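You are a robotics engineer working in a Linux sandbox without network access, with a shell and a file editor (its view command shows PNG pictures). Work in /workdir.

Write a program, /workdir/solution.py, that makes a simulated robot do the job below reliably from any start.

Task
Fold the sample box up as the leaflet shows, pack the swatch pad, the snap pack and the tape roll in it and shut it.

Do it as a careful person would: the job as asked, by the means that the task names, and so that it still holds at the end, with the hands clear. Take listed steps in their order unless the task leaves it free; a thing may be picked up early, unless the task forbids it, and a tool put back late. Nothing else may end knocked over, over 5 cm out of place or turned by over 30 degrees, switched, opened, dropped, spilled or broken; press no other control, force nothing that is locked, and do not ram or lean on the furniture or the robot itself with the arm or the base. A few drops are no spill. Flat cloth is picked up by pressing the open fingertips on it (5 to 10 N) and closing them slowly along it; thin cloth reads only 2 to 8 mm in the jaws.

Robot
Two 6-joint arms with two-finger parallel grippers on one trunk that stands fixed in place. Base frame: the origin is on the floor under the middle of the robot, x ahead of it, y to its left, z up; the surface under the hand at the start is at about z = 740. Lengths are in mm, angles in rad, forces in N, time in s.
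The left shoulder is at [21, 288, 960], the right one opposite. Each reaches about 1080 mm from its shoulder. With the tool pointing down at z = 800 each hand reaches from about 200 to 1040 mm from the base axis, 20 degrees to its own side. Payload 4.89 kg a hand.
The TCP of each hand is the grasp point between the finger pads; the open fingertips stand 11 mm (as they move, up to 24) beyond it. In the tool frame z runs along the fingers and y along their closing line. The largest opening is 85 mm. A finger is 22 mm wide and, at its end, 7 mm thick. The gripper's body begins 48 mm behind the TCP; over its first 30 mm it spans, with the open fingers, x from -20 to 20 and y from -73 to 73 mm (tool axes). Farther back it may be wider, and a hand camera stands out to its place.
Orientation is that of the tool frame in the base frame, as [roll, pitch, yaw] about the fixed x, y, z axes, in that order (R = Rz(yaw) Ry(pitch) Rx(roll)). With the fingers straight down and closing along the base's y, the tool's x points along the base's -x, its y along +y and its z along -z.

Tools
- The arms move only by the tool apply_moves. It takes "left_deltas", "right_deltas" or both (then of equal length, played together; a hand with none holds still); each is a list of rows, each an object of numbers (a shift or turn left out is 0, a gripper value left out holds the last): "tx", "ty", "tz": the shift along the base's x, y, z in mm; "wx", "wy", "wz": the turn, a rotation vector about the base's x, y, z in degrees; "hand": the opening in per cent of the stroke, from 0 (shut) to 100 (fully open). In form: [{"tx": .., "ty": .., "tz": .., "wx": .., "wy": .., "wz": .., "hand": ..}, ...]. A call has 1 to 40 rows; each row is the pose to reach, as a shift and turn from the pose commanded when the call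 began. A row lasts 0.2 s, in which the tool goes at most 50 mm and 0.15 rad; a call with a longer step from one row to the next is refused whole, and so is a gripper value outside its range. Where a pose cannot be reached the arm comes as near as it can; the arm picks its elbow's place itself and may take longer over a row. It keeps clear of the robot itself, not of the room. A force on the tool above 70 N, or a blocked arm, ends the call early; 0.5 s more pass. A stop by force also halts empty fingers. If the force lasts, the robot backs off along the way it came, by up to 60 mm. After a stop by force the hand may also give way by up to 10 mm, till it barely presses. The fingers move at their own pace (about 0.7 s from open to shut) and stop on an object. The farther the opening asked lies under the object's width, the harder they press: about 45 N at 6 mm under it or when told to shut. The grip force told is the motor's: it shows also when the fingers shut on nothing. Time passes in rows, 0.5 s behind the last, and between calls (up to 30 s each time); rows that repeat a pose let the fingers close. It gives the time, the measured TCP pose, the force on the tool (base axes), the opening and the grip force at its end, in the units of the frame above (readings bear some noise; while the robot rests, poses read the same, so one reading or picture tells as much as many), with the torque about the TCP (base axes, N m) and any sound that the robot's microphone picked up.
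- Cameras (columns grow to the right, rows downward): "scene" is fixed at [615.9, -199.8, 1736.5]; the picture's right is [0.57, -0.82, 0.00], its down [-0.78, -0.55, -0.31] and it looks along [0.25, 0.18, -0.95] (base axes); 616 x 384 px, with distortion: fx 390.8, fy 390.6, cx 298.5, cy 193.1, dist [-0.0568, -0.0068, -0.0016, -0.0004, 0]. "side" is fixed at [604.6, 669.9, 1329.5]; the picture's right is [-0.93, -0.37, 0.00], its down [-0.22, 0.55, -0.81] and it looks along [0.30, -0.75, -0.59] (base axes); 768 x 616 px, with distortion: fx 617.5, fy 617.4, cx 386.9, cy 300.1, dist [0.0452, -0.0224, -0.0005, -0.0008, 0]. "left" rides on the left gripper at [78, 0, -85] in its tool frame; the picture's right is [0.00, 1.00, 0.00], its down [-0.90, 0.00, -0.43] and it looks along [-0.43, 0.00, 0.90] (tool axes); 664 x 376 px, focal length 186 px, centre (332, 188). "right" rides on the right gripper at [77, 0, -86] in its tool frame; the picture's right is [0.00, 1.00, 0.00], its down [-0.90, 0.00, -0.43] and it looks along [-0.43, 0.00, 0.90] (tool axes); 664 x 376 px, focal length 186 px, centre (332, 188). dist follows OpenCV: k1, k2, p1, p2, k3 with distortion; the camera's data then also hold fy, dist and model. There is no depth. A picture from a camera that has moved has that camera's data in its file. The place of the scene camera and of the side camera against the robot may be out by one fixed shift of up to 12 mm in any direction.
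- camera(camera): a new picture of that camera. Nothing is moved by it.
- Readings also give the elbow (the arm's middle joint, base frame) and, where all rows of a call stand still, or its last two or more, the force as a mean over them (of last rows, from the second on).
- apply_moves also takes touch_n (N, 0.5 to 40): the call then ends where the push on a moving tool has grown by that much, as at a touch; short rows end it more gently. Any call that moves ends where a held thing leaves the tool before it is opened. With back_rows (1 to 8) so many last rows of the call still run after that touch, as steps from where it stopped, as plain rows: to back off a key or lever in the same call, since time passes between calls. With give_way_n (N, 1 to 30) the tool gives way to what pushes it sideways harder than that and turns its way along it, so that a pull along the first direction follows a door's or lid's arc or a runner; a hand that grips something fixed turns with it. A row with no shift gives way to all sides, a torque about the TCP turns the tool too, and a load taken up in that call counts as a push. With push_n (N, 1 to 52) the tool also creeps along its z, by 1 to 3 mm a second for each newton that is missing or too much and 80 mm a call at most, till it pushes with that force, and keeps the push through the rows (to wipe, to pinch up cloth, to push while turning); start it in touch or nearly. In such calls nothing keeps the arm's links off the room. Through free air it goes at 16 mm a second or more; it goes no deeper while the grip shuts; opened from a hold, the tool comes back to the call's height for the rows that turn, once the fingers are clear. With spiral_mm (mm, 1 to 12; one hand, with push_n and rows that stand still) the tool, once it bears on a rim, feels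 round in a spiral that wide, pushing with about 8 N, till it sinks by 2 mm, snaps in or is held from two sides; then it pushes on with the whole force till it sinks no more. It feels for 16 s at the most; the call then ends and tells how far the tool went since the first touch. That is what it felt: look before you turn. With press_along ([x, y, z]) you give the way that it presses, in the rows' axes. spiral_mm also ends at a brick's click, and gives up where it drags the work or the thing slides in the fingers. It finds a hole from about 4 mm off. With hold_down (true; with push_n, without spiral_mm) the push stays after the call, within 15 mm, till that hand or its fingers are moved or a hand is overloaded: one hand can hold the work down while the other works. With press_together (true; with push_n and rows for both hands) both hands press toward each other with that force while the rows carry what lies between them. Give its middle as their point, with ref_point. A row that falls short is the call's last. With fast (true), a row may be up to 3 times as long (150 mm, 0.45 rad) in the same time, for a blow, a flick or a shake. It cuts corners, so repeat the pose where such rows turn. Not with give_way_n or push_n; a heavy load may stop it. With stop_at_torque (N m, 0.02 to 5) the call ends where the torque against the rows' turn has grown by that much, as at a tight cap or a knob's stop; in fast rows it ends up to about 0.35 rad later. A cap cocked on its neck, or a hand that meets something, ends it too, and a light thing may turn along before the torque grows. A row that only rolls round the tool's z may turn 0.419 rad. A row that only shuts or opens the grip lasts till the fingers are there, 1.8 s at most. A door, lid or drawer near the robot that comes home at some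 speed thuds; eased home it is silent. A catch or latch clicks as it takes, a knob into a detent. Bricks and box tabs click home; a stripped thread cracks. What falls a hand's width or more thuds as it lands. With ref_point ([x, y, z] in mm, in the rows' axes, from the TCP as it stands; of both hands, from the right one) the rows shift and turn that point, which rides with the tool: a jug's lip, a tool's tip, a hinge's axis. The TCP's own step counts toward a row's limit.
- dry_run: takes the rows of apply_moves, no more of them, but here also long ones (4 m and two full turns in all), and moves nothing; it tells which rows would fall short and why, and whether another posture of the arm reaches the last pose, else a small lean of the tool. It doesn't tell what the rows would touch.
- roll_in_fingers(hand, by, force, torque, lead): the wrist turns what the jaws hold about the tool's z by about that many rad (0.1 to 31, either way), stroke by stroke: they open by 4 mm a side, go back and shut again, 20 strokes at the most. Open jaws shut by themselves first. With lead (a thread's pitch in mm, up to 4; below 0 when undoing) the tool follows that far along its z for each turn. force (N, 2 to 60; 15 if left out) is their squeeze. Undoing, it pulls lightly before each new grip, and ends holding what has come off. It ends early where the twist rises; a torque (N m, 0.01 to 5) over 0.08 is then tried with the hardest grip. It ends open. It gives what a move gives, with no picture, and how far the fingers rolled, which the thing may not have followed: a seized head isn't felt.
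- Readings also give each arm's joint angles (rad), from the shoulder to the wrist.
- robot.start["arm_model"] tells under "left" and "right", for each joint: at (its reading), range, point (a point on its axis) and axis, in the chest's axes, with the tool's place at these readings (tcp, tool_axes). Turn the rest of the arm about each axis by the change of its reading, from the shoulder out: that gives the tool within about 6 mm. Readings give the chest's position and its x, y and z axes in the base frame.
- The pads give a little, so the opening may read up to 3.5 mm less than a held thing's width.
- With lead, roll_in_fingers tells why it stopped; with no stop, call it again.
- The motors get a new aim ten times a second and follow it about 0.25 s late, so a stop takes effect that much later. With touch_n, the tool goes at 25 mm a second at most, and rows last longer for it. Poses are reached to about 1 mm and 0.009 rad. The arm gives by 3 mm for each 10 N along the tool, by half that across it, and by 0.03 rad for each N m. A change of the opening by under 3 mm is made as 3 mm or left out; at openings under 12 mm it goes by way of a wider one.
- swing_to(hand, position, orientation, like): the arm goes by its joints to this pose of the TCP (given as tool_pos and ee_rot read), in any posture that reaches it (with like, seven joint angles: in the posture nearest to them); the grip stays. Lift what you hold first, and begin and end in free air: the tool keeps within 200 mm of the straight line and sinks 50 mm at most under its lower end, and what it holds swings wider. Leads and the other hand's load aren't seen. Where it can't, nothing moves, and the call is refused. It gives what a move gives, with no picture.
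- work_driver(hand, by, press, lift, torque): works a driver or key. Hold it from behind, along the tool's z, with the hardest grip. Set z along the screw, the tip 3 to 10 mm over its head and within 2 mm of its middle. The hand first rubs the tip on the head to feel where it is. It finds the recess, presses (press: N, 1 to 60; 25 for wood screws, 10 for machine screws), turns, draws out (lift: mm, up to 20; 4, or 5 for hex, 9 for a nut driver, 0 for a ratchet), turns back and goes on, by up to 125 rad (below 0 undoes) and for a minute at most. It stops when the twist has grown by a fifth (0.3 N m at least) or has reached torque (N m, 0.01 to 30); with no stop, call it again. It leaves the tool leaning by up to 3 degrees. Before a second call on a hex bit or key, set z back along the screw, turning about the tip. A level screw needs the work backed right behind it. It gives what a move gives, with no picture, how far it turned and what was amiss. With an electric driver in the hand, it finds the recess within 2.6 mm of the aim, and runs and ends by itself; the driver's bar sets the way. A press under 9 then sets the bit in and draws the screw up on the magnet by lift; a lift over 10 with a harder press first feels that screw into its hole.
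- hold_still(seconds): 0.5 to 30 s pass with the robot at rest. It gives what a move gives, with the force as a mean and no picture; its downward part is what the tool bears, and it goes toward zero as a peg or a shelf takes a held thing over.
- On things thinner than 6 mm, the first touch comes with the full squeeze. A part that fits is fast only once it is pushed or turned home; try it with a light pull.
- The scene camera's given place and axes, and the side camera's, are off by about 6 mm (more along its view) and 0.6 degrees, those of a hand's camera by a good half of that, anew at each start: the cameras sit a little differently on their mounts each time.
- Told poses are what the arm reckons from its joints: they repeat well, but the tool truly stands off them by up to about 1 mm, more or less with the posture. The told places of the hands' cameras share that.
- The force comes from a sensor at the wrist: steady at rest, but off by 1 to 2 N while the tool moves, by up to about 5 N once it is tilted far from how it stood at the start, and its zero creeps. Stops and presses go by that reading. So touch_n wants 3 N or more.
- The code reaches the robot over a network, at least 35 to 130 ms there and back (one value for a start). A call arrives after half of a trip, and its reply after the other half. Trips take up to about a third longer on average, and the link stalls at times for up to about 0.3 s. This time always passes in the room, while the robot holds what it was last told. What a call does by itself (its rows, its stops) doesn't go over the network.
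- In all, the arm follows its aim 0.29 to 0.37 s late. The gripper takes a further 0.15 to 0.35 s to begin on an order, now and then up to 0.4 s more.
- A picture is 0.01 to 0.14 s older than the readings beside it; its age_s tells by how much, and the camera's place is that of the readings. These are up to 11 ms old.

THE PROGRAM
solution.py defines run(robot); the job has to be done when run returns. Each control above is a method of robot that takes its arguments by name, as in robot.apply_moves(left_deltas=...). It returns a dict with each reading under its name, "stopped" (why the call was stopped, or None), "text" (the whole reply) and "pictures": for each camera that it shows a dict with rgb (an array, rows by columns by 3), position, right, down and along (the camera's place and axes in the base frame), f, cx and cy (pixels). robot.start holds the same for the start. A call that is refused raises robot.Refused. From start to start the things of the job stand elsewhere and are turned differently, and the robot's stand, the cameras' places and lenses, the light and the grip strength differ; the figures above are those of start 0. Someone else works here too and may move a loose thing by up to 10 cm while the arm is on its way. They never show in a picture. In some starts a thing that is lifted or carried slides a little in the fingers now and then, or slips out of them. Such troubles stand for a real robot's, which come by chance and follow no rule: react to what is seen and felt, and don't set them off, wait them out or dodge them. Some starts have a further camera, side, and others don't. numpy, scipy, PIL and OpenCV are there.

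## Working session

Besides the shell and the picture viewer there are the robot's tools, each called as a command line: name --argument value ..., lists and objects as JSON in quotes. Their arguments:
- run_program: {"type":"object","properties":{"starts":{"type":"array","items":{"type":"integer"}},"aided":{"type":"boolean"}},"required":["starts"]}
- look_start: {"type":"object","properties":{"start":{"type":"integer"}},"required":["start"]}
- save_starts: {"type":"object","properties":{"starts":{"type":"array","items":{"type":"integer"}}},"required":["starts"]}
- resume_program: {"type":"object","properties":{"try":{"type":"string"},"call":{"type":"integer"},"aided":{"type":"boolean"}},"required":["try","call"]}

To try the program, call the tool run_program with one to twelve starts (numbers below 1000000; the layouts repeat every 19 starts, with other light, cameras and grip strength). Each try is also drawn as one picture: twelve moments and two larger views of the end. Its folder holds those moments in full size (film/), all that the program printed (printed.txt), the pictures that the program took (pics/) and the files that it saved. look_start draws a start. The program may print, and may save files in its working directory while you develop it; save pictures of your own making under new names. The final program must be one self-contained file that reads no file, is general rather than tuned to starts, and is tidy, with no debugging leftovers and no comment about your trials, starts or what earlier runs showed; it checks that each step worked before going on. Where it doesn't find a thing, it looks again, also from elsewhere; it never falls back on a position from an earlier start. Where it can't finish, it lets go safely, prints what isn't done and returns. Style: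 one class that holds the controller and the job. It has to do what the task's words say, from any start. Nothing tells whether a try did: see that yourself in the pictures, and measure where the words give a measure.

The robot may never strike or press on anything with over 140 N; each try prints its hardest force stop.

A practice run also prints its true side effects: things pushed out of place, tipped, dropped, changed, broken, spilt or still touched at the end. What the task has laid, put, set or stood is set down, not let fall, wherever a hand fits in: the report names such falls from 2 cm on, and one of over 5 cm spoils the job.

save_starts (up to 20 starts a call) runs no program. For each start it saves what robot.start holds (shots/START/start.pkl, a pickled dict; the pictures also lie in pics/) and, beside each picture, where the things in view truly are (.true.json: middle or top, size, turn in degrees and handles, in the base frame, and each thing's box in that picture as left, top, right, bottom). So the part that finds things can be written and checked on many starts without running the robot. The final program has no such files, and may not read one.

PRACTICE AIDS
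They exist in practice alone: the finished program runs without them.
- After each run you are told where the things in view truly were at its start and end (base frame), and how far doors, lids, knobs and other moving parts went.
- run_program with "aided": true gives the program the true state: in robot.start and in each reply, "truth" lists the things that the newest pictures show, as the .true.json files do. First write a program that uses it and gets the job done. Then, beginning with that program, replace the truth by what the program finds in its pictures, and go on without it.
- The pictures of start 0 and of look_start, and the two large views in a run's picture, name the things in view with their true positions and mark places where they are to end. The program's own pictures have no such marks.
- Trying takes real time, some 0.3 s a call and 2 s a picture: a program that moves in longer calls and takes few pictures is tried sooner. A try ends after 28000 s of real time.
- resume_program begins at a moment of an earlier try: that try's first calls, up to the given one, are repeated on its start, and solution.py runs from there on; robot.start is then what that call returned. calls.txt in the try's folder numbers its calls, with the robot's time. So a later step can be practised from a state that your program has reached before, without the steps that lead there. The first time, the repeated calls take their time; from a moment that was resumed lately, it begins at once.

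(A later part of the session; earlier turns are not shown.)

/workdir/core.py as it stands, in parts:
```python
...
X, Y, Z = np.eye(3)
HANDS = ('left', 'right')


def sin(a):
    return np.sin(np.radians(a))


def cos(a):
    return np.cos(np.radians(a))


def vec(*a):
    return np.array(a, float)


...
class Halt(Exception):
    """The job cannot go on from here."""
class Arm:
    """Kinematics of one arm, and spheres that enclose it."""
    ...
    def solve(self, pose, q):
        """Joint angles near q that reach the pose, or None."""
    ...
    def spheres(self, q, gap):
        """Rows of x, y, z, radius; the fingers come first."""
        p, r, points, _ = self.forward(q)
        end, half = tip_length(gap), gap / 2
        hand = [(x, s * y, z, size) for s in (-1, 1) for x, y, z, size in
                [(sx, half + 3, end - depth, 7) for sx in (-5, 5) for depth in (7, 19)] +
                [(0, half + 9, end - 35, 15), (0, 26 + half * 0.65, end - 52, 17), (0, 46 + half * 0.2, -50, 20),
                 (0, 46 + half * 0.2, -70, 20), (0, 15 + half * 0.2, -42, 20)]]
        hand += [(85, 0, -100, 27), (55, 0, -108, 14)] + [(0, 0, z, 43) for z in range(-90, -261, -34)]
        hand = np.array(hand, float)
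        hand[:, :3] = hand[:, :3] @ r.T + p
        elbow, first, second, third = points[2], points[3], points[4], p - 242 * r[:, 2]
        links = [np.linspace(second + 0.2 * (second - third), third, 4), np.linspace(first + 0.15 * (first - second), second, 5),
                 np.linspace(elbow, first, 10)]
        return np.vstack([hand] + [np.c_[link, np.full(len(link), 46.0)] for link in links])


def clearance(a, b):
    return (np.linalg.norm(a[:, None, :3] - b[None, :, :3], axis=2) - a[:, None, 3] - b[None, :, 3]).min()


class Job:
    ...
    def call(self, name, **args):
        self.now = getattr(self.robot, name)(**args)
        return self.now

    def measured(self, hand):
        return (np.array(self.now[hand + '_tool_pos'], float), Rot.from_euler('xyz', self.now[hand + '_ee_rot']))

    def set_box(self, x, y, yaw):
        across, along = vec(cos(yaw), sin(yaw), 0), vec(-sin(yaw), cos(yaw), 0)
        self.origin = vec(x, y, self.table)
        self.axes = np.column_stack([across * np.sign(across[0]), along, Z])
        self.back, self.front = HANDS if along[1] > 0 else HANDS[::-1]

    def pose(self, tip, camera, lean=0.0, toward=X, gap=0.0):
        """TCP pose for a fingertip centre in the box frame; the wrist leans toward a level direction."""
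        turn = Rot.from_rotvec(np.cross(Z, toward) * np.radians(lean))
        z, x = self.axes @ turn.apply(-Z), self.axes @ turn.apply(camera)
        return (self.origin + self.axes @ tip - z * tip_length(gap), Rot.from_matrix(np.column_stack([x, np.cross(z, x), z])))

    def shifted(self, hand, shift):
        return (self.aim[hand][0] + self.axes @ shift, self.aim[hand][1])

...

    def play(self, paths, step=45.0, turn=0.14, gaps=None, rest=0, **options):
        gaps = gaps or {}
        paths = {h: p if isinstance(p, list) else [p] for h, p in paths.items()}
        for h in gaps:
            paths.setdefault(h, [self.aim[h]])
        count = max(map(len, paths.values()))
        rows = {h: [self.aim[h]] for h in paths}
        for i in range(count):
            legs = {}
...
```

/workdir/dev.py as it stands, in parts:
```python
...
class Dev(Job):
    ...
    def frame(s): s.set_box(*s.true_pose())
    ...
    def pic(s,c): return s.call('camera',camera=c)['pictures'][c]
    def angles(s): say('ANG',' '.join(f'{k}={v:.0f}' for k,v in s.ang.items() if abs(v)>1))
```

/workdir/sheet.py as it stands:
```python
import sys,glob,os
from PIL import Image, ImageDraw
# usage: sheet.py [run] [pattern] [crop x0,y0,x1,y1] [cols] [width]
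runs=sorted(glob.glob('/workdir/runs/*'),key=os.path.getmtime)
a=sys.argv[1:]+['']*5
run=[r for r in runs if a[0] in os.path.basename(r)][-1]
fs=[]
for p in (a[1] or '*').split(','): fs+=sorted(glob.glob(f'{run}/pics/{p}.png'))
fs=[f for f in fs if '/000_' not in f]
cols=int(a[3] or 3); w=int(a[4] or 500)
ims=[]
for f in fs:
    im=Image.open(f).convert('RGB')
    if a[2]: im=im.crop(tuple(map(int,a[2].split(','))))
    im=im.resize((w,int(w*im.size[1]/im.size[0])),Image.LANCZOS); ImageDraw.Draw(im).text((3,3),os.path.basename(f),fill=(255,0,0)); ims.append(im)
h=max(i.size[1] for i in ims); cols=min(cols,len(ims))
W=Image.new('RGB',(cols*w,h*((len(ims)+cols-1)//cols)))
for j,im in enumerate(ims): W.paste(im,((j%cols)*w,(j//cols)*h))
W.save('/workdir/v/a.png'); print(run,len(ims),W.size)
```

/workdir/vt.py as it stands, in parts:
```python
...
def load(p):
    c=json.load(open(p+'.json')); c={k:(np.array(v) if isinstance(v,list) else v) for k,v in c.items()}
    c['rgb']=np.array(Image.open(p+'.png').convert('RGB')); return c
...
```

View /workdir/start0/pics/000_side.png

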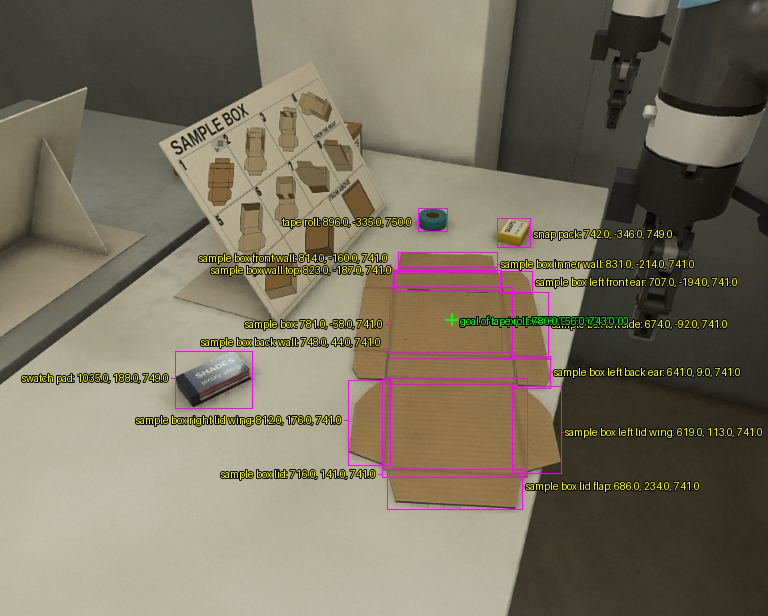

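View /workdir/v/leaf.png

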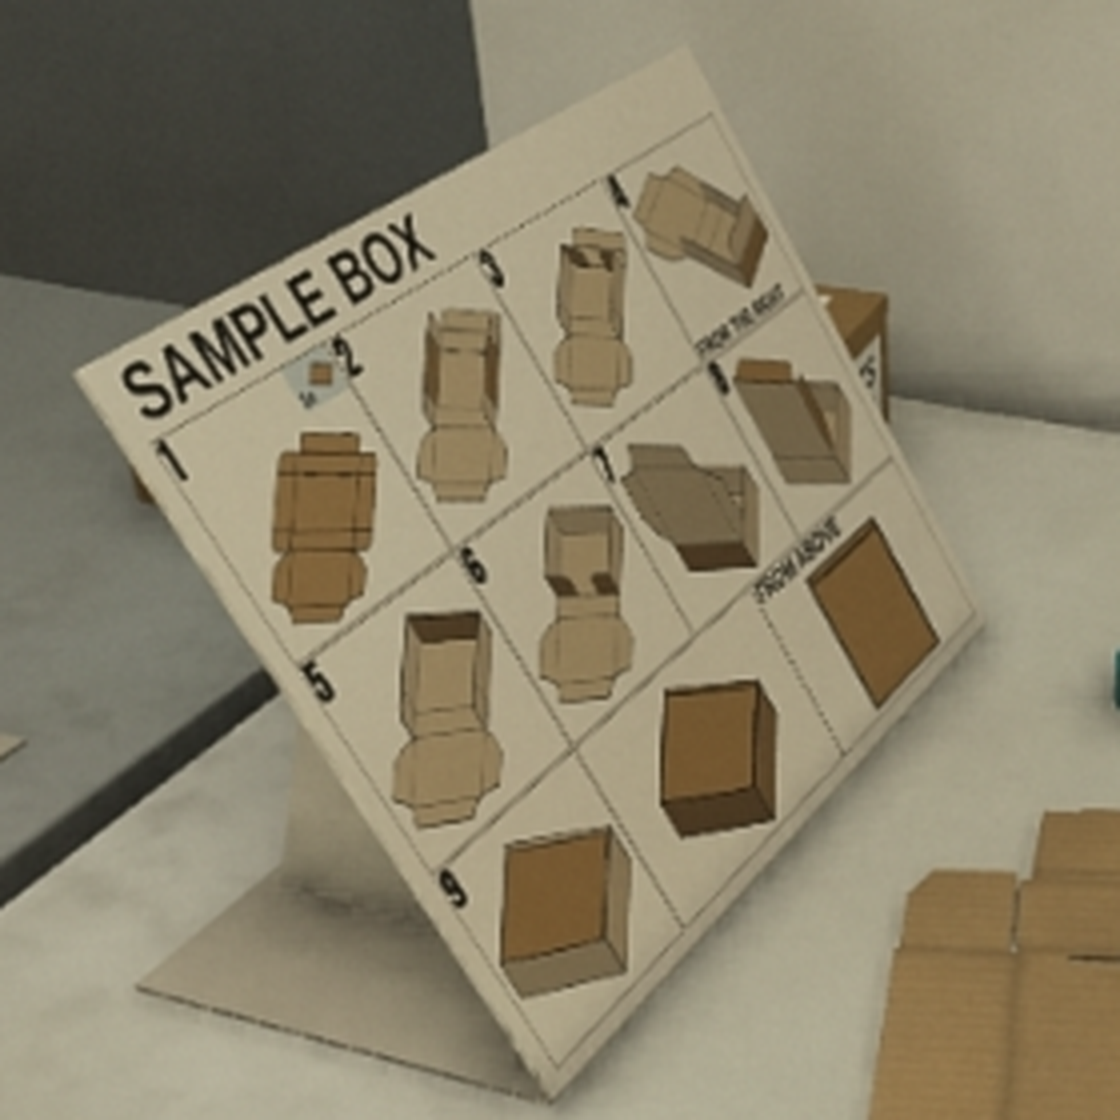

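```bash
cd /workdir && cat runs/010_start5/log.txt | tail -40; python3 - <<'E'
import json,glob
for i in range(19):
    T={}
    for f in glob.glob(f'shots/{i}/pics/*.true.json'):
        d=json.load(open(f))
        d=d if isinstance(d,list) else d.get('things',d)
        for t in d: T[t['name']]=t
    g=lambda n:(T[n].get('centre') or T[n].get('top'))[:2] if n in T else None
    print(i,'box',g('sample box'),T['sample box']['yaw'],'sw',g('swatch pad'),'sn',g('snap pack'),'tp',g('tape roll'),[ (n,g(n)) for n in T if not n.startswith(('sample box','swatch','snap','tape','goal'))])
E
```

```text
1 R[-140 -100 163]F[0 0 0]g85
2 L[50 -9 15]F[-1 1 1]
3 L[50 -9 8]F[-1 1 1] STOP touch
4 L[50 -9 8]F[-11 5 33]
5 l[50 -9 8]F[-11 5 35] R[-149 0 6]F[0 0 0]
6 l[50 -9 8]F[-11 5 35] R[-150 0 0]F[-1 -1 2] STOP touch
7 l[52 -9 8]F[-7 5 34] R[-141 -1 0]F[-10 0 4] box(2,-0,-0.1)
8 l[53 -9 8]F[-2 4 34] R[-111 -1 45]F[-9 -3 10] box(3,-1,-0.2) Ls=65
9 l[53 -9 8]F[-3 4 35] R[-151 0 8]F[0 0 0] box(3,-1,-0.2) Ls=30
10 l[53 -10 8]F[-2 3 35] R[-68 0 23]F[-5 1 5] box(3,-1,-0.2) Ls=136 Lbe=-3 Lfe=-3
11 l[53 -10 8]F[-2 4 34] R[-143 -1 90]F[0 0 0] box(3,-1,-0.2) Ls=70 Lfe=-1 Lbe=-1
12 L[50 -9 57]F[-1 1 0] box(2,-0,-0.2)
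13 L[-50 -9 14]F[-1 0 1]
14 L[-49 -9 8]F[-1 1 2] STOP touch
15 L[-49 -9 8]F[-9 6 34]
16 l[-4 -15 12]F[-2 2 -3] R[-37 1 88]F[0 -2 -4] box(22,-2,1.2) STOP stopped in row 4 (left hand): the force on the tool passed its limit at 110 N (the readings are from after the stop) (hand on the other arm); the commanded pose is now the measured one [stops so far: 1, the hardest at 110 N]
17 R[-50 3 89]F[-1 0 0] box(22,-2,1.2) STOP touch [stops so far: 1, the hardest at 110 N]
18 l[6 -14 10]F[-3 1 4] R[-1 6 78]F[2 2 1] box(25,-5,1.4) STOP stopped in row 26 (right hand): the force on the tool passed its limit at 75 N (the readings are from after the stop) (hand on the other arm); the commanded pose is now the measured one [stops so far: 2, the hardest at 110 N]
19 l[41 -15 10]F[28 0 -17] R[41 4 70]F[-25 0 29] box(54,-7,2.0) STOP stopped in row 7 (right hand): the force on the tool passed its limit at 102 N (the readings are from after the stop) (hand on the other arm); the commanded pose is now the measured one [stops so far: 3, the hardest at 110 N]
20 R[49 10 72]F[-5 -1 3] box(60,-5,2.1) STOP stopped in row 4 (right hand): the force on the tool passed its limit at 90 N (the readings are from after the stop) (hand on the other arm); the commanded pose is now the measured one [stops so far: 4, the hardest at 110 N]
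21 R[63 12 69]F[-5 -2 6] box(70,-4,2.0) STOP stopped in row 5 (right hand): the force on the tool passed its limit at 89 N (the readings are from after the stop) (hand on the other arm); the commanded pose is now the measured one [stops so far: 5, the hardest at 110 N]
22 l[61 -5 10]F[-7 9 20] R[71 14 67]F[-1 1 6] box(73,-4,2.0) STOP stopped in row 4 (right hand): the force on the tool passed its limit at 86 N (the readings are from after the stop) (hand on the other arm); the commanded pose is now the measured one [stops so far: 6, the hardest at 110 N]
23 L[61 -3 42]F[21 0 -64] r[73 17 94]F[-22 1 64] box(75,-5,2.0) [stops so far: 6, the hardest at 110 N]
24 cameside
25 l[-28 7 53]F[3 7 0] R[-2 21 103]F[-7 -7 7] STOP stopped in row 2 (left hand): the force on the tool passed its limit at 124 N (the readings are from after the stop) (hand on the other arm); the commanded pose is now the measured one [stops so far: 7, the hardest at 124 N]
26 L[0 44 46]F[-1 1 0] STOP stopped in row 5 (left hand): the force on the tool passed its limit at 71 N (the readings are from after the stop) (hand on the other arm); the commanded pose is now the measured one [stops so far: 8, the hardest at 124 N]
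27 L[3 42 44]F[3 0 -1] r[-23 30 102]F[-4 1 1] STOP touch [stops so far: 8, the hardest at 124 N]
28 L[3 42 20]F[-1 1 1] [stops so far: 8, the hardest at 124 N]
29 l[4 42 8]F[-2 2 6] R[98 -104 27]F[0 0 0] [stops so far: 8, the hardest at 124 N]
30 l[4 42 8]F[-1 1 5] R[55 -47 27]F[0 0 0] [stops so far: 8, the hardest at 124 N]
31 l[4 42 8]F[-1 1 5] R[49 -94 87]F[0 0 0] [stops so far: 8, the hardest at 124 N]
32 cameleft
33 l[4 42 8]F[-2 1 6] R[-140 -105 27]F[0 0 1] [stops so far: 8, the hardest at 124 N]
34 l[4 43 8]F[0 3 5] R[-98 -46 27]F[0 0 1] box(5,4,0.6) Ls=86 Lfe=1 [stops so far: 8, the hardest at 124 N]
35 l[4 42 8]F[0 1 5] R[-92 -94 87]F[0 0 0] box(8,1,3.7) Ls=70 [stops so far: 8, the hardest at 124 N]
36 cameleft box(8,1,3.7)
37 cameside box(8,1,3.7)
ANG Lfe=1 Ls=70 Lbe=-1
0 box [781.0, -58.0] 18.0 sw [1035.0, 188.0] sn [742.0, -346.0] tp [896.0, -335.0] []
1 box [782.0, -64.0] 14.0 sw [881.0, 343.0] sn [677.0, -364.0] tp [927.0, -413.0] []
2 box [736.0, -119.0] 5.0 sw [898.0, 325.0] sn [958.0, -214.0] tp [991.0, -292.0] []
3 box [764.0, -177.0] -20.0 sw [808.0, 290.0] sn [819.0, -486.0] tp [1030.0, -275.0] []
4 box [761.0, -212.0] 1.0 sw [812.0, 264.0] sn [665.0, -531.0] tp [929.0, -457.0] []
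5 box [711.0, -153.0] 1.0 sw [892.0, 331.0] sn [946.0, -335.0] tp [912.0, -209.0] []
6 box [768.0, 1.0] 15.0 sw [723.0, 400.0] sn [628.0, -248.0] tp [970.0, -359.0] []
7 box [724.0, -302.0] -10.0 sw [989.0, 81.0] sn [579.0, -532.0] tp [749.0, -585.0] []
8 box [813.0, -160.0] 43.0 sw [897.0, 142.0] sn [875.0, -561.0] tp [877.0, -400.0] []
9 box [814.0, -17.0] 155.0 sw [862.0, 277.0] sn [707.0, -554.0] tp [768.0, -432.0] []
10 box [738.0, -76.0] 15.0 sw [922.0, 408.0] sn [670.0, -388.0] tp [818.0, -406.0] []
11 box [738.0, -85.0] 29.0 sw [812.0, 284.0] sn [859.0, -314.0] tp [1003.0, -226.0] [('leaflet', [1019.0, 133.0])]
12 box [716.0, 27.0] -152.0 sw [936.0, 82.0] sn [594.0, -458.0] tp [792.0, -394.0] []
13 box [754.0, 22.0] 12.0 sw [685.0, 431.0] sn [670.0, -221.0] tp [747.0, -333.0] []
14 box [826.0, -42.0] 20.0 sw [859.0, 363.0] sn [976.0, -257.0] tp [744.0, -305.0] []
15 box [760.0, -44.0] 3.0 sw [839.0, 406.0] sn [686.0, -302.0] tp [827.0, -286.0] []
16 box [748.0, -36.0] -1.0 sw [681.0, 345.0] sn [937.0, -242.0] tp [957.0, -111.0] []
17 box [800.0, -86.0] 42.0 sw [861.0, 303.0] sn [975.0, -317.0] tp [938.0, -415.0] []
18 box [738.0, -57.0] 1.0 sw [846.0, 361.0] sn [933.0, -284.0] tp [806.0, -370.0] []
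```

```bash
cd /workdir && python3 - <<'E'
import pickle,numpy as np,json,glob
np.set_printoptions(precision=2,suppress=True,linewidth=200)
s=pickle.load(open('shots/0/start.pkl','rb'))
print([k for k in s])
m=s['arm_model']['right']
for k in m: print(k,np.array(m[k]).tolist())
for i in range(19):
    s=pickle.load(open(f'shots/{i}/start.pkl','rb'))
    d=json.load(open(f'shots/{i}/pics/000_scene.true.json'))
    d=d if isinstance(d,list) else d.get('things',d)
    b=[t for t in d if t['name']=='sample box']
    print(i,s['left_tool_pos'],s['right_tool_pos'],s['chest position'],list(s['pictures']),b[0]['centre'] if b else None)
E
```

```text
['stopped', 'text', 'time_s', 'left_tool_pos', 'left_ee_rot', 'left_wrist_force', 'left_torque', 'left_finger_gap', 'left_grip_force', 'left_joint angles', 'left_elbow', 'right_tool_pos', 'right_ee_rot', 'right_wrist_force', 'right_torque', 'right_finger_gap', 'right_grip_force', 'right_joint angles', 'right_elbow', 'chest position', 'chest axes', 'pictures', 'arm_model']
at [-0.17087, 0.1946, 0.0, 1.79629, 1.99142, 1.57027, -0.17104]
range [[-2.96706, 2.96706], [-1.65806, 1.95477], [0.0, 0.0], [0.03491, 2.86234], [-1.15192, 4.76475], [-2.96706, 2.96706], [-3.05433, 3.05433]]
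point [[60.0, -420.0, 0.0], [83.5, -284.0, 0.0], [83.5, -284.0, 0.0], [142.2, -427.1, 417.0], [494.9, -487.9, 257.1], [516.5, -362.8, 257.1], [615.1, -379.8, 157.1]]
axis [[0.0, 0.0, 1.0], [0.17, 0.9854, 0.0], [0.0, 0.0, 0.0], [0.17, 0.9854, 0.0], [-0.17, -0.9854, 0.0], [-0.9854, 0.17, -0.0005], [0.0006, 0.0004, -1.0]]
slides [False, False, False, False, False, False, False]
tcp [615.2, -379.7, 15.1]
tool_axes [[-1.0, -0.0002, -0.0006], [-0.0002, 1.0, 0.0004], [0.0006, 0.0004, -1.0]]
0 [542.9, 137.1, 977.0] [615.2, -379.7, 975.0] [0.0, 0.0, 960.0] ['scene', 'right', 'left', 'side'] [781.0, -58.0, 741.0]
1 [618.1, 168.1, 1024.6] [675.0, -398.5, 1060.9] [-0.0, -0.1, 960.1] ['scene', 'right', 'left', 'side'] [782.0, -64.0, 741.0]
2 [531.7, 175.6, 981.8] [582.8, -372.5, 1019.7] [-0.1, -0.1, 960.3] ['scene', 'right', 'left', 'side'] [736.0, -119.0, 741.0]
3 [543.5, 134.8, 1025.4] [579.2, -370.2, 995.7] [-0.0, -0.1, 959.9] ['scene', 'right', 'left', 'side'] [764.0, -177.0, 741.0]
4 [551.8, 97.1, 1037.6] [479.2, -356.2, 1023.6] [0.2, 0.1, 959.9] ['scene', 'right', 'left', 'side'] [761.0, -212.0, 741.0]
5 [663.0, 189.3, 1044.7] [600.7, -410.8, 972.0] [-0.1, -0.3, 960.0] ['scene', 'right', 'left', 'side'] [711.0, -153.0, 741.0]
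6 [524.4, 197.8, 988.1] [584.6, -215.0, 1065.1] [-0.0, 0.0, 960.1] ['scene', 'right', 'left', 'side'] [768.0, 1.0, 741.0]
7 [560.9, 24.5, 1031.8] [417.7, -471.6, 1028.2] [-0.1, 0.0, 959.9] ['scene', 'right', 'left', 'side'] [724.0, -302.0, 741.0]
8 [584.3, 100.3, 1045.0] [455.4, -384.7, 1039.7] [0.0, 0.1, 960.0] ['scene', 'right', 'left', 'side'] [813.0, -160.0, 741.0]
9 [645.0, 184.5, 1000.5] [633.2, -390.9, 1082.6] [-0.0, 0.1, 960.1] ['scene', 'right', 'left', 'side'] [814.0, -17.0, 741.0]
10 [617.1, 118.5, 976.2] [621.6, -363.6, 984.0] [-0.1, 0.0, 960.2] ['scene', 'right', 'left', 'side'] [738.0, -76.0, 741.0]
11 [655.2, 168.7, 972.7] [588.1, -310.2, 1076.8] [-0.0, 0.0, 959.9] ['scene', 'right', 'left', 'side'] [738.0, -85.0, 741.0]
12 [590.9, 117.7, 1003.2] [532.4, -381.8, 988.6] [-0.1, -0.0, 960.1] ['scene', 'right', 'left', 'side'] [716.0, 27.0, 741.0]
13 [641.4, 275.5, 1065.1] [564.6, -200.3, 992.4] [0.0, -0.1, 960.0] ['scene', 'right', 'left', 'side'] [754.0, 22.0, 741.0]
14 [629.6, 218.0, 1071.7] [501.6, -250.1, 1048.4] [-0.2, -0.2, 960.0] ['scene', 'right', 'left', 'side'] [826.0, -42.0, 741.0]
15 [522.9, 201.9, 986.9] [609.0, -288.4, 1069.0] [0.1, -0.1, 959.9] ['scene', 'right', 'left', 'side'] [760.0, -44.0, 741.0]
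16 [668.1, 286.8, 1079.9] [707.5, -297.3, 973.2] [0.1, -0.1, 960.2] ['scene', 'right', 'left', 'side'] [748.0, -36.0, 741.0]
17 [608.3, 124.4, 1056.0] [623.6, -313.6, 1055.0] [0.0, 0.1, 959.9] ['scene', 'right', 'left', 'side'] [800.0, -86.0, 741.0]
18 [624.6, 260.2, 1005.4] [580.0, -248.9, 1042.4] [0.0, -0.1, 959.9] ['scene', 'right', 'left', 'side'] [738.0, -57.0, 741.0]
```

```bash
cd /workdir && python3 - <<'E'
s=open('core.py').read()
a=s.index("    def play(self"); 
s=s[:a]+'''    def rows(self, paths, step, turn):
        """Cuts the hands' paths into rows that are played together."""
        rows = {h: [self.aim[h]] for h in paths}
        for i in range(max(map(len, paths.values()))):
            legs = {}
            for h, path in paths.items():
                (p0, r0), (p1, r1) = rows[h][-1], path[min(i, len(path) - 1)]
                legs[h] = (p0, r0, p1 - p0, (r1 * r0.inv()).as_rotvec())
            n = max(1, *(int(np.ceil(max(np.linalg.norm(d) / step, np.linalg.norm(w) / turn) - 1e-6)) for _, _, d, w in legs.values()))
            for h, (p0, r0, d, w) in legs.items():
                rows[h] += [(p0 + d * k / n, Rot.from_rotvec(w * k / n) * r0) for k in range(1, n + 1)]
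        return {h: r[1:] for h, r in rows.items()}

    def objection(self, rows, gaps):
        """Why these rows must not be played, or None."""
        q = {h: np.array(self.now[h + '_joint angles'])[self.arms[h].used] for h in HANDS}
        gap = {h: min(85.0, max(self.now[h + '_finger_gap'], gaps.get(h, 0))) for h in HANDS}
        body = {h: self.arms[h].spheres(q[h], gap[h]) for h in HANDS}
        self.least = before = clearance(*body.values())
        for i in range(len(next(iter(rows.values())))):
            for h in rows:
                q[h] = self.arms[h].solve(rows[h][i], q[h])
                if q[h] is None:
                    return 'a pose is out of reach of the %s arm' % h
                body[h] = self.arms[h].spheres(q[h], gap[h])
            self.least = min(self.least, clearance(*body.values()))
            if self.least < min(4.0, before - 1):
                return 'the arms would come too close'
        return None

    def play(self, paths, step=45.0, turn=0.14, gaps=None, rest=0, **options):
        gaps = gaps or {}
        paths = {h: p if isinstance(p, list) else [p] for h, p in paths.items()}
        for h in gaps:
            paths.setdefault(h, [self.aim[h]])
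        rows = {h: r + r[-1:] * rest for h, r in self.rows(paths, step, turn).items()}
        objection = self.objection(rows, gaps)
        if objection:
            raise Halt(objection)
        for first in range(0, len(next(iter(rows.values()))), 40):
            args = {}
            for h in rows:
                p0, r0 = self.aim[h]
                args[h + '_deltas'] = [dict(zip(('tx', 'ty', 'tz', 'wx', 'wy', 'wz'), map(float, np.r_[p - p0, (r * r0.inv()).as_rotvec(degrees=True)])),
                                            **({'hand': float(np.clip(gaps[h] / 0.85, 0, 100))} if h in gaps else {})) for p, r in rows[h][first:first + 40]]
            self.call('apply_moves', **args, **options)
            short = any('reach' in k or 'short' in k for k in self.now)
            for h in rows:
                self.aim[h] = self.measured(h) if short or self.now['stopped'] or 'push_n' in options else rows[h][first:first + 40][-1]
            if short or (self.now['stopped'] and 'as much as was asked' not in self.now['stopped']):
                raise Halt('a move ended early')
            if self.now['stopped']:
                return False
        return True

    def own(self, hand):
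        return Y if hand == self.back else -Y

    def travel(self, hand, pose, gap=None, height=100.0):
        """Goes to the pose over all that is lower than height, and round the other hand."""
        def raised(p, aside=None):
            place = self.axes.T @ (p[0] - self.origin)
            place[2] = max(place[2], height + 24)
            if aside:
                place[1] = self.own(hand)[1] * max(aside, place @ self.own(hand))
            return (self.origin + self.axes @ place, p[1])
        here = self.aim[hand]
        gaps = {} if gap is None else {hand: gap}
        if raised(here)[0][2] > here[0][2] + 1:
            self.play({hand: raised(here)})
        for aside in (None, 140, 200, 280, 380):
            a, b = raised(here, aside), raised(pose, aside)
            for route in ([a, b], [a, ((a[0] + b[0]) / 2, UPRIGHT), b]):
                route = (route + [raised(pose)] if aside else route[1:])
                if not self.objection(self.rows({hand: route}, 45.0, 0.14), gaps):
                    self.play({hand: route}, gaps=gaps)
                    if raised(pose)[0][2] > pose[0][2] + 0.1:
                        self.play({hand: pose})
                    return
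        raise Halt('no free way for the %s arm' % hand)

    def stand_by(self, hand, distance=260, height=120):
        self.travel(hand, self.pose(self.own(hand) * distance + vec(-40, 0, height), -X), height=height)

    def lift_off(self, hand, height):
        self.play({hand: self.shifted(hand, Z * height)})
        self.aim[hand] = self.measured(hand)

    def hold(self, hand, x, y, force=35, z=3.0, lean=30):
        side = self.own(hand)
        def at(h):
            return self.pose(vec(x, y, z + h) + 11 * (cos(lean) * -side + sin(lean) * Z), -side, lean, side)
        self.travel(hand, at(6), gap=0)
        self.play({hand: at(-8)}, step=2, touch_n=5)
        self.play({hand: [self.aim[hand]] * 4}, push_n=force, hold_down=True, press_along=[0, 0, -1])

    def lift_edge(self, hand, at, length, upto=70):
        self.travel(hand, at(length + 6, 6), gap=0)
        r = length - 5.5
        self.play({hand: [at(length + 6, -0.3), at(r, -0.5)]}, step=3, rest=1)
        self.play({hand: [at(r * cos(a), r * sin(a)) for a in np.linspace(0, upto, 10)[1:]]}, step=10)

    def fold(self, hand, crease, out, length, upto, camera, final=30.0, rise=1.5):
        def at(r, h):
            return self.pose(crease + out * (r + 7) + Z * h, camera)
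        self.lift_edge(hand, at, length)
        self.play({hand: [at(length + 8, length * 0.85), at(length + 8, 8)]}, step=20)
        path = [at(length * cos(a), min(length * sin(a) - 12, final)) for a in (35, 45, 55, 65, 75, 90)]
        path += [at(final * cos(a) + rise * sin(a), 1.5 + final * sin(a) - rise * cos(a)) for a in np.linspace(90, upto, 8)[1:]]
        self.play({hand: path}, step=10, rest=1)
        self.play({hand: [at(-5, 35), at(length, 40), at(length, 90)]}, step=20)

    def fold_ear(self, hand, sx, sy, side_angle, upto):
        """sx, sy: the corner's signs in the box frame."""
        up = vec(sx * cos(side_angle), 0, sin(side_angle))
        inward = vec(-sx * sin(side_angle), 0, cos(side_angle))
        crease = vec(sx * 86.5, sy * 78.2, 1.5)
        camera = self.own(hand)
        def at(a, back=0.0, lift=0.0):
            face = -inward * cos(a) + Y * sy * sin(a)
            p = crease + up * 30 + 36 * (Y * sy * cos(a) + inward * sin(a)) + face * (1.5 + back)
            p = p + vec(7 * np.clip(face[0] * 3, -1, 1), 11 * np.clip(face[1] * 3, -1, 1), 0)
            return self.pose(vec(p[0], p[1], 28 + lift), camera)
        self.travel(hand, at(0, 15), gap=0)
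        self.play({hand: [at(a) for a in np.linspace(0, upto, 14)]}, step=15, rest=1)
        self.play({hand: [at(a) for a in np.linspace(upto, 75, 7)] + [at(75, 3, 60)]}, step=20)
'''
s=s.replace("HANDS = ('left', 'right')\n","HANDS = ('left', 'right')\nUPRIGHT = Rot.from_matrix(np.diag([-1.0, 1.0, -1.0]))\n")
s=s.replace("hand += [(85, 0, -100, 27), (55, 0, -108, 14)] + [(0, 0, z, 43) for z in range(-90, -261, -34)]","hand += [(89, 0, -104, 30), (55, 0, -108, 14)] + [(0, 0, z, 43) for z in range(-90, -276, -37)]")
open('core.py','w').write(s)
E
cat > solution.py <<'E'
import sys; sys.path.insert(0,'/workdir')
from dev import *
def run(robot):
    d=Dev(robot); d.frame(); F,B=d.front,d.back
    d.quiet=True
    d.stand_by(F)
    for sx in (-1,1):
        d.hold(B,-sx*50,0)
        d.fold(F,vec(sx*86.5,0,0),X*sx,50,146,-Y,final=32)
        d.stand_by(F)
        d.lift_off(B,70); d.frame()
    d.angles()
    d.hold(B,0,55,force=25)
    d.quiet=False
    for sx in (1,-1):
        d.fold_ear(F,sx,-1,70,160)
    d.pic(B); d.pic('side'); d.angles()
E
```

```text
(no output)
```

run_program --starts '[5]' --aided true

```text
start 5: the program crashed; ended at 50 s after 25 calls; force stops 0; side effects: trim box is still touched; picture: runs/011_start5/film.png
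truly, at the start (base frame, mm): sample box middle [711.0, -153.0, 741.0], turned 1.0 degrees; swatch pad middle [892.0, 331.0, 749.0], turned 13.0 degrees; sample box inside top [710.0, -151.0, 743.0], turned 1.0 degrees; snap pack middle [946.0, -335.0, 749.0], turned -39.0 degrees; tape roll middle [912.0, -209.0, 750.0], turned 45.0 degrees; sample box inner wall middle [713.0, -317.0, 741.0], turned to -0.0 degrees (shut 90.0, open 0.0); sample box left front ear middle [600.0, -262.0, 741.0], turned to -0.0 degrees (shut 90.0, open 0.0); sample box wall top middle [712.0, -289.0, 741.0], turned to -0.0 degrees (shut 90.0, open 0.0); sample box front wall middle [712.0, -260.0, 741.0], turned to -0.0 degrees (shut 90.0, open 0.0); sample box lid flap middle [706.0, 154.0, 741.0], turned to 0.0 degrees (shut 90.0, open 0.0); sample box lid middle [707.0, 57.0, 741.0], turned to 0.0 degrees (shut 90.0, open 0.0); sample box left lid wing middle [606.0, 58.0, 741.0], turned to 0.0 degrees (shut 90.0, open 0.0); sample box left side middle [598.0, -154.0, 741.0], turned to 0.0 degrees (shut 90.0, open 0.0); sample box right front ear middle [824.0, -258.0, 741.0], turned to -0.0 degrees (shut 90.0, open 0.0); sample box right lid wing middle [809.0, 61.0, 741.0], turned to 0.0 degrees (shut 90.0, open 0.0); sample box back wall middle [709.0, -45.0, 741.0], turned to -0.0 degrees (shut 90.0, open 0.0)
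truly, at the end (base frame, mm): sample box middle [713.0, -153.0, 741.0], turned 1.0 degrees; swatch pad middle [892.0, 331.0, 749.0], turned 13.0 degrees; sample box inside top [713.0, -151.0, 743.0], turned 1.0 degrees; snap pack middle [946.0, -335.0, 749.0], turned -39.0 degrees; tape roll middle [912.0, -209.0, 750.0], turned 45.0 degrees; sample box right side middle [821.0, -152.0, 755.0], turned to 31.0 degrees (shut 90.0, open 0.0); sample box left side middle [617.0, -153.0, 765.0], turned to 69.2 degrees (shut 90.0, open 0.0); sample box left back ear middle [615.0, -47.0, 765.0], turned to -1.2 degrees (shut 90.0, open 0.0); sample box right back ear middle [820.0, -45.0, 755.0], turned to 0.0 degrees (shut 90.0, open 0.0); sample box right front ear middle [822.0, -259.0, 755.0], turned to 0.0 degrees (shut 90.0, open 0.0); sample box back wall middle [712.0, -45.0, 741.0], turned to 0.0 degrees (shut 90.0, open 0.0); sample box left front ear middle [617.0, -261.0, 765.0], turned to -1.2 degrees (shut 90.0, open 0.0); sample box front wall middle [714.0, -260.0, 742.0], turned to 0.0 degrees (shut 90.0, open 0.0); sample box wall top middle [714.0, -289.0, 742.0], turned to -0.0 degrees (shut 90.0, open 0.0); sample box inner wall middle [714.0, -317.0, 742.0], turned to -0.0 degrees (shut 90.0, open 0.0); sample box lid middle [711.0, 57.0, 742.0], turned to -0.0 degrees (shut 90.0, open 0.0)
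truly, parts that move: sample box inner wall turns from 90 (shut) to 0 (open) degrees: -0 at the start, -0 to -0 on the way, -0 at the end; sample box left front ear turns from 90 (shut) to 0 (open) degrees: -0 at the start, -2.3 to -0 on the way, -1.2 at the end; sample box wall top turns from 90 (shut) to 0 (open) degrees: -0 at the start, -0 to -0 on the way, -0 at the end; sample box front wall turns from 90 (shut) to 0 (open) degrees: -0 at the start, -0 to -0 on the way, 0 at the end; sample box lid flap turns from 90 (shut) to 0 (open) degrees: 0 at the start, 0 to 0 on the way, 0 at the end; sample box lid turns from 90 (shut) to 0 (open) degrees: 0 at the start, 0 to 0 on the way, -0 at the end; sample box left lid wing turns from 90 (shut) to 0 (open) degrees: 0 at the start, 0 to 0 on the way, 0 at the end; sample box left side turns from 90 (shut) to 0 (open) degrees: 0 at the start, 0 to 135.7 on the way, 69.2 at the end
Traceback (most recent call last):
  File "solution.py", line 9, in run
    d.fold(F,vec(sx*86.5,0,0),X*sx,50,146,-Y,final=32)
    ~~~~~~^^^^^^^^^^^^^^^^^^^^^^^^^^^^^^^^^^^^^^^^^^^^
  File "/workdir/core.py", line 237, in fold
    self.play({hand: path}, step=10, rest=1)
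    ~~~~~~~~~^^^^^^^^^^^^^^^^^^^^^^^^^^^^^^^
  File "/workdir/core.py", line 166, in play
    raise Halt(objection)
core.Halt: the arms would come too close
```

```bash
cd /workdir && ./L
```

```text
/workdir/runs/011_start5
    self.play({hand: path}, step=10, rest=1)
    ~~~~~~~~~^^^^^^^^^^^^^^^^^^^^^^^^^^^^^^^
  File "/workdir/core.py", line 166, in play
    raise Halt(objection)
core.Halt: the arms would come too closecat: /workdir/runs/011_start5/log.txt: No such file or directory
```

```bash
cd /workdir && cat > mock.py <<'E'
import numpy as np, pickle, core
from core import *
np.set_printoptions(precision=1, suppress=True, linewidth=200)
class Mock:
    class Refused(Exception): pass
    def __init__(s,n=0):
        s.start=pickle.load(open(f'/workdir/shots/{n}/start.pkl','rb')); s.now={k:v for k,v in s.start.items() if k not in('pictures','arm_model')}
        s.arms={h:Arm(s.start['arm_model'][h],np.array(s.start['chest position'])) for h in HANDS}; s.t=0; s.calls=0
    def apply_moves(s,**a):
        o=dict(s.now); s.calls+=1
        for h in HANDS:
            if h+'_deltas' not in a: continue
            p0=np.array(o[h+'_tool_pos']); r0=Rot.from_euler('xyz',o[h+'_ee_rot']); q7=np.array(o[h+'_joint angles']); q=q7[s.arms[h].used]
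            for r in a[h+'_deltas']:
                p=p0+[r['tx'],r['ty'],r['tz']]; R=Rot.from_rotvec([r['wx'],r['wy'],r['wz']],degrees=True)*r0
                q=s.arms[h].solve((p,R),q)
                if 'hand' in r: o[h+'_finger_gap']=r['hand']*.85
            q7[s.arms[h].used]=q; o[h+'_joint angles']=q7; o[h+'_tool_pos']=p; o[h+'_ee_rot']=R.as_euler('xyz'); n=len(a[h+'_deltas'])
        s.t+=n*.2+.6; s.now=o; return o
class MJob(Job):
    worst=99
    def objection(s,rows,gaps):
        r=super().objection(rows,gaps); return r
    def call(s,name,**a):
        s.worst=min(s.worst,s.least); return super().call(name,**a)
    def pair(s,poses,gaps={}):
        b={}
        for h in HANDS:
            A=s.arms[h]; q=A.at.copy()
            rows=Job.rows(s,{h:[(poses[h][0],UPRIGHT),poses[h]]},45,.14)[h]
            q=np.array(s.now[h+'_joint angles'])[A.used]
            for r in rows:
                q=A.solve(r,q)
                if q is None: return 'reach '+h
            b[h]=A.spheres(q,gaps.get(h,0))
        a,c=b['left'],b['right']; D=np.linalg.norm(a[:,None,:3]-c[None,:,:3],axis=2)-a[:,None,3]-c[None,:,3]
        i,j=np.unravel_index(D.argmin(),D.shape); f=lambda p:(s.axes.T@(p[:3]-s.origin)).round()
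        return round(D.min()),int(i),f(a[i]),int(j),f(c[j])
E
cat > t1.py <<'E'
from mock import *
d=MJob(Mock(5)); d.set_box(711,-153,1); F,B=d.front,d.back
for sx in (-1,1):
  for lean in (30,40,45):
    hb=d.pose(vec(-sx*50,0,3)+11*(cos(lean)*-Y+sin(lean)*Z),-Y,lean,Y)
    print(sx,lean,d.pair({B:hb,F:d.pose(vec(sx*68,0,23),-Y)}))
E
python3 t1.py
```

```text
-1 30 (5, 15, array([ 4., 27., 73.]), 6, array([-22.,   0.,  97.]))
-1 40 (16, 15, array([ 4., 39., 67.]), 6, array([-22.,   0.,  97.]))
-1 45 (22, 15, array([ 4., 45., 63.]), 6, array([-22.,   0.,  97.]))
1 30 (5, 6, array([-4., 27., 73.]), 15, array([22.,  0., 97.]))
1 40 (16, 6, array([-4., 39., 67.]), 15, array([22.,  0., 97.]))
1 45 (22, 6, array([-4., 45., 63.]), 15, array([22.,  0., 97.]))
```

```bash
cd /workdir && sed -i 's/z=3.0, lean=30/z=3.0, lean=36/' core.py && cat > t1.py <<'E'
from mock import *
d=MJob(Mock(5)); d.set_box(711,-153,1); F,B=d.front,d.back
d.stand_by(F)
for sx in (-1,1):
    d.hold(B,-sx*50,0)
    d.fold(F,vec(sx*86.5,0,0),X*sx,50,146,-Y,final=32)
    d.stand_by(F)
    d.lift_off(B,70)
d.hold(B,0,55,force=25)
for sx in (1,-1):
    d.fold_ear(F,sx,-1,70,160)
print(d.worst,d.robot.t)
E
python3 t1.py
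```

```text
14.514964941463184 83.99999999999997
```

run_program --starts '[5]' --aided true

```text
start 5: the program ran to its end; ended at 91 s after 46 calls; force stops 0; side effects: trim box is still touched; picture: runs/012_start5/film.png
truly, at the start (base frame, mm): sample box middle [711.0, -153.0, 741.0], turned 1.0 degrees; swatch pad middle [892.0, 331.0, 749.0], turned 13.0 degrees; sample box inside top [710.0, -151.0, 743.0], turned 1.0 degrees; snap pack middle [946.0, -335.0, 749.0], turned -39.0 degrees; tape roll middle [912.0, -209.0, 750.0], turned 45.0 degrees; sample box inner wall middle [713.0, -317.0, 741.0], turned to -0.0 degrees (shut 90.0, open 0.0); sample box left front ear middle [600.0, -262.0, 741.0], turned to -0.0 degrees (shut 90.0, open 0.0); sample box wall top middle [712.0, -289.0, 741.0], turned to -0.0 degrees (shut 90.0, open 0.0); sample box front wall middle [712.0, -260.0, 741.0], turned to -0.0 degrees (shut 90.0, open 0.0); sample box lid flap middle [706.0, 154.0, 741.0], turned to 0.0 degrees (shut 90.0, open 0.0); sample box lid middle [707.0, 57.0, 741.0], turned to 0.0 degrees (shut 90.0, open 0.0); sample box left lid wing middle [606.0, 58.0, 741.0], turned to 0.0 degrees (shut 90.0, open 0.0); sample box left side middle [598.0, -154.0, 741.0], turned to 0.0 degrees (shut 90.0, open 0.0); sample box right front ear middle [824.0, -258.0, 741.0], turned to -0.0 degrees (shut 90.0, open 0.0); sample box right lid wing middle [809.0, 61.0, 741.0], turned to 0.0 degrees (shut 90.0, open 0.0); sample box back wall middle [709.0, -45.0, 741.0], turned to -0.0 degrees (shut 90.0, open 0.0)
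truly, at the end (base frame, mm): sample box middle [714.0, -152.0, 741.0], turned 0.0 degrees; swatch pad middle [892.0, 331.0, 749.0], turned 13.0 degrees; sample box inside top [714.0, -151.0, 743.0], turned 0.0 degrees; snap pack middle [946.0, -335.0, 749.0], turned -39.0 degrees; tape roll middle [912.0, -209.0, 750.0], turned 45.0 degrees; sample box back wall middle [714.0, -45.0, 741.0], turned to 0.0 degrees (shut 90.0, open 0.0); sample box left front ear middle [639.0, -235.0, 778.0], turned to 81.5 degrees (shut 90.0, open 0.0); sample box right back ear middle [814.0, -45.0, 763.0], turned to -1.1 degrees (shut 90.0, open 0.0); sample box left back ear middle [613.0, -46.0, 763.0], turned to -1.1 degrees (shut 90.0, open 0.0); sample box right side middle [814.0, -152.0, 764.0], turned to 59.0 degrees (shut 90.0, open 0.0); sample box left side middle [614.0, -153.0, 763.0], turned to 58.2 degrees (shut 90.0, open 0.0); sample box front wall middle [714.0, -260.0, 742.0], turned to 0.0 degrees (shut 90.0, open 0.0); sample box wall top middle [714.0, -289.0, 742.0], turned to -0.0 degrees (shut 90.0, open 0.0); sample box inner wall middle [714.0, -317.0, 742.0], turned to -0.0 degrees (shut 90.0, open 0.0); sample box lid middle [713.0, 57.0, 741.0], turned to -0.0 degrees (shut 90.0, open 0.0); sample box right front ear middle [789.0, -235.0, 778.0], turned to 80.3 degrees (shut 90.0, open 0.0)
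truly, parts that move: sample box inner wall turns from 90 (shut) to 0 (open) degrees: -0 at the start, -0 to -0 on the way, -0 at the end; sample box left front ear turns from 90 (shut) to 0 (open) degrees: -0 at the start, -2.7 to 155.5 on the way, 81.5 at the end; sample box wall top turns from 90 (shut) to 0 (open) degrees: -0 at the start, -0 to -0 on the way, -0 at the end; sample box front wall turns from 90 (shut) to 0 (open) degrees: -0 at the start, -0 to -0 on the way, 0 at the end; sample box lid flap turns from 90 (shut) to 0 (open) degrees: 0 at the start, 0 to 0 on the way, 0 at the end; sample box lid turns from 90 (shut) to 0 (open) degrees: 0 at the start, 0 to 0 on the way, -0 at the end; sample box left lid wing turns from 90 (shut) to 0 (open) degrees: 0 at the start, 0 to 0 on the way, 0 at the end; sample box left side turns from 90 (shut) to 0 (open) degrees: 0 at the start, 0 to 135.9 on the way, 58.2 at the end
```

```bash
cd /workdir && ./L; python3 sheet.py "" "*" "" 2 700
```

```text
/workdir/runs/012_start5
ANG Lfe=-1 Rfe=-1 Ls=69 Rs=69 Rbe=-1 Lbe=-1
36 l[1 46 9]F[-7 3 26] R[119 -114 101]F[0 0 0]
37 l[1 46 9]F[-7 4 27] R[119 -113 28]F[0 0 1]
38 l[2 46 9]F[-6 3 26] R[77 -56 28]F[0 0 0] Rfe=154 Rs=59
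39 l[2 46 9]F[-5 3 26] R[70 -102 87]F[0 0 0] Rfe=80
40 l[2 46 9]F[-5 3 26] R[70 -102 99]F[0 0 0]
41 l[2 46 9]F[-4 3 26] R[-120 -114 100]F[0 0 0]
42 l[2 46 9]F[-4 2 26] R[-120 -114 27]F[0 0 0]
43 l[2 46 9]F[-4 2 25] R[-78 -55 28]F[1 -1 0] Lfe=156 Ls=58
44 l[2 46 9]F[-3 2 25] R[-71 -103 87]F[0 0 0] Lfe=82
45 cameleft
46 cameside
ANG Lfe=82 Rfe=80 Ls=58 Rs=59 Rbe=-1 Lbe=-1
/workdir/runs/012_start5 2 (1400, 561)
```

View /workdir/v/a.png

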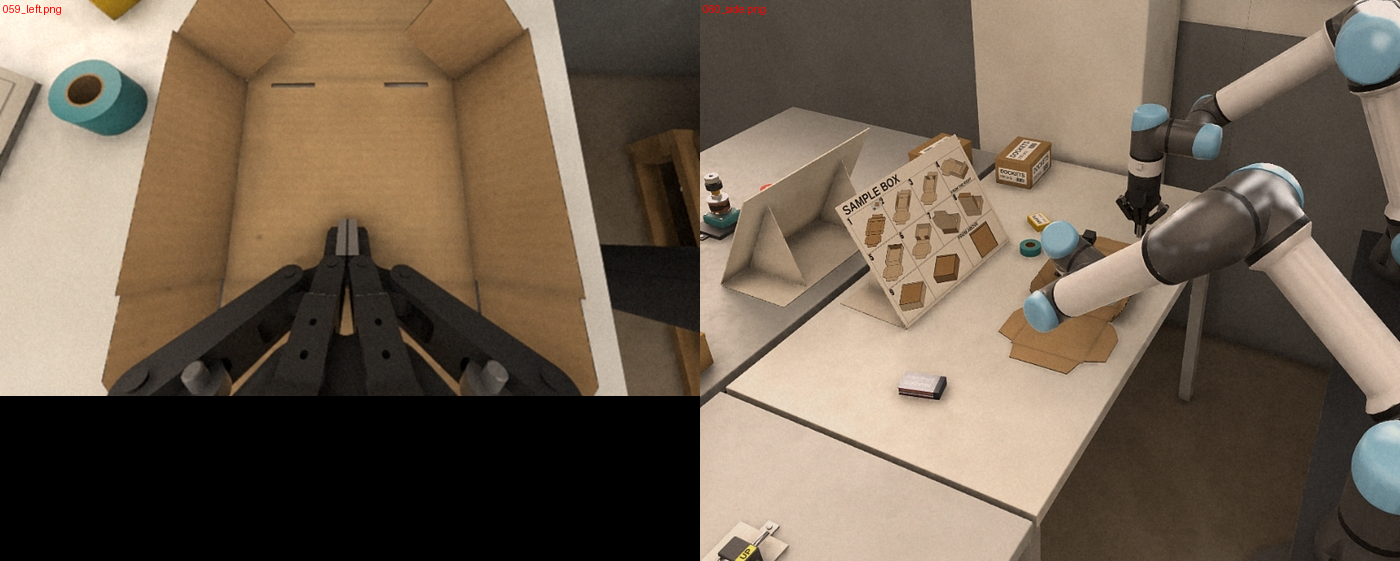

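```bash
cd /workdir && cat >> core.py <<'E'

    def nudge_side(self, hand, sx, y, upto=88):
        def at(x, z=35):
            return self.pose(vec(sx * (x + 7), y, z), self.own(hand))
        self.travel(hand, at(130), gap=0, height=80)
        self.play({hand: [at(88 + 50 * cos(upto))]}, step=10, rest=1)
        self.play({hand: [at(115), at(115, 80)]}, step=20)
E
cat > solution.py <<'E'
import sys; sys.path.insert(0,'/workdir')
from dev import *
def run(robot):
    d=Dev(robot); d.frame(); F,B=d.front,d.back
    d.quiet=True
    for sx in (-1,1): d.nudge_side(F,sx,-40)
    d.angles(); d.quiet=False
    def at(r,h): return d.pose(vec(0,-134-r-7,h),-X)
    d.lift_edge(F,at,52.5)
    d.pic('side')
    L=52.5
    d.play({F:[at(47*cos(a),47*sin(a)-(a-70)*.5) for a in (76,82,88,95)]},step=10,rest=1)
    for a in (110,130,150,170,180):
        d.play({F:[at(30*cos(a)+4*sin(a),4.5+30*sin(a)-4*cos(a))]},step=10,rest=1)
    d.play({F:[at(-5,40),at(30,40),at(30,6)]},step=15)
    d.pic('side')
    def at(r,h): return d.pose(vec(0,-81.5-r-7,h),-X)
    d.lift_edge(F,at,56,upto=90)
    d.pic('side');d.pic(B)
    d.play({F:[at(50,50),at(60,90)]},step=15)
    d.pic('side');d.pic(B); d.angles()
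E
tail -4 runs/012_start5/calls.txt | cut -c1-150
```

```text
43 88.0 s apply_moves
44 91.1 s apply_moves
45 91.2 s camera
46 91.3 s camera
```

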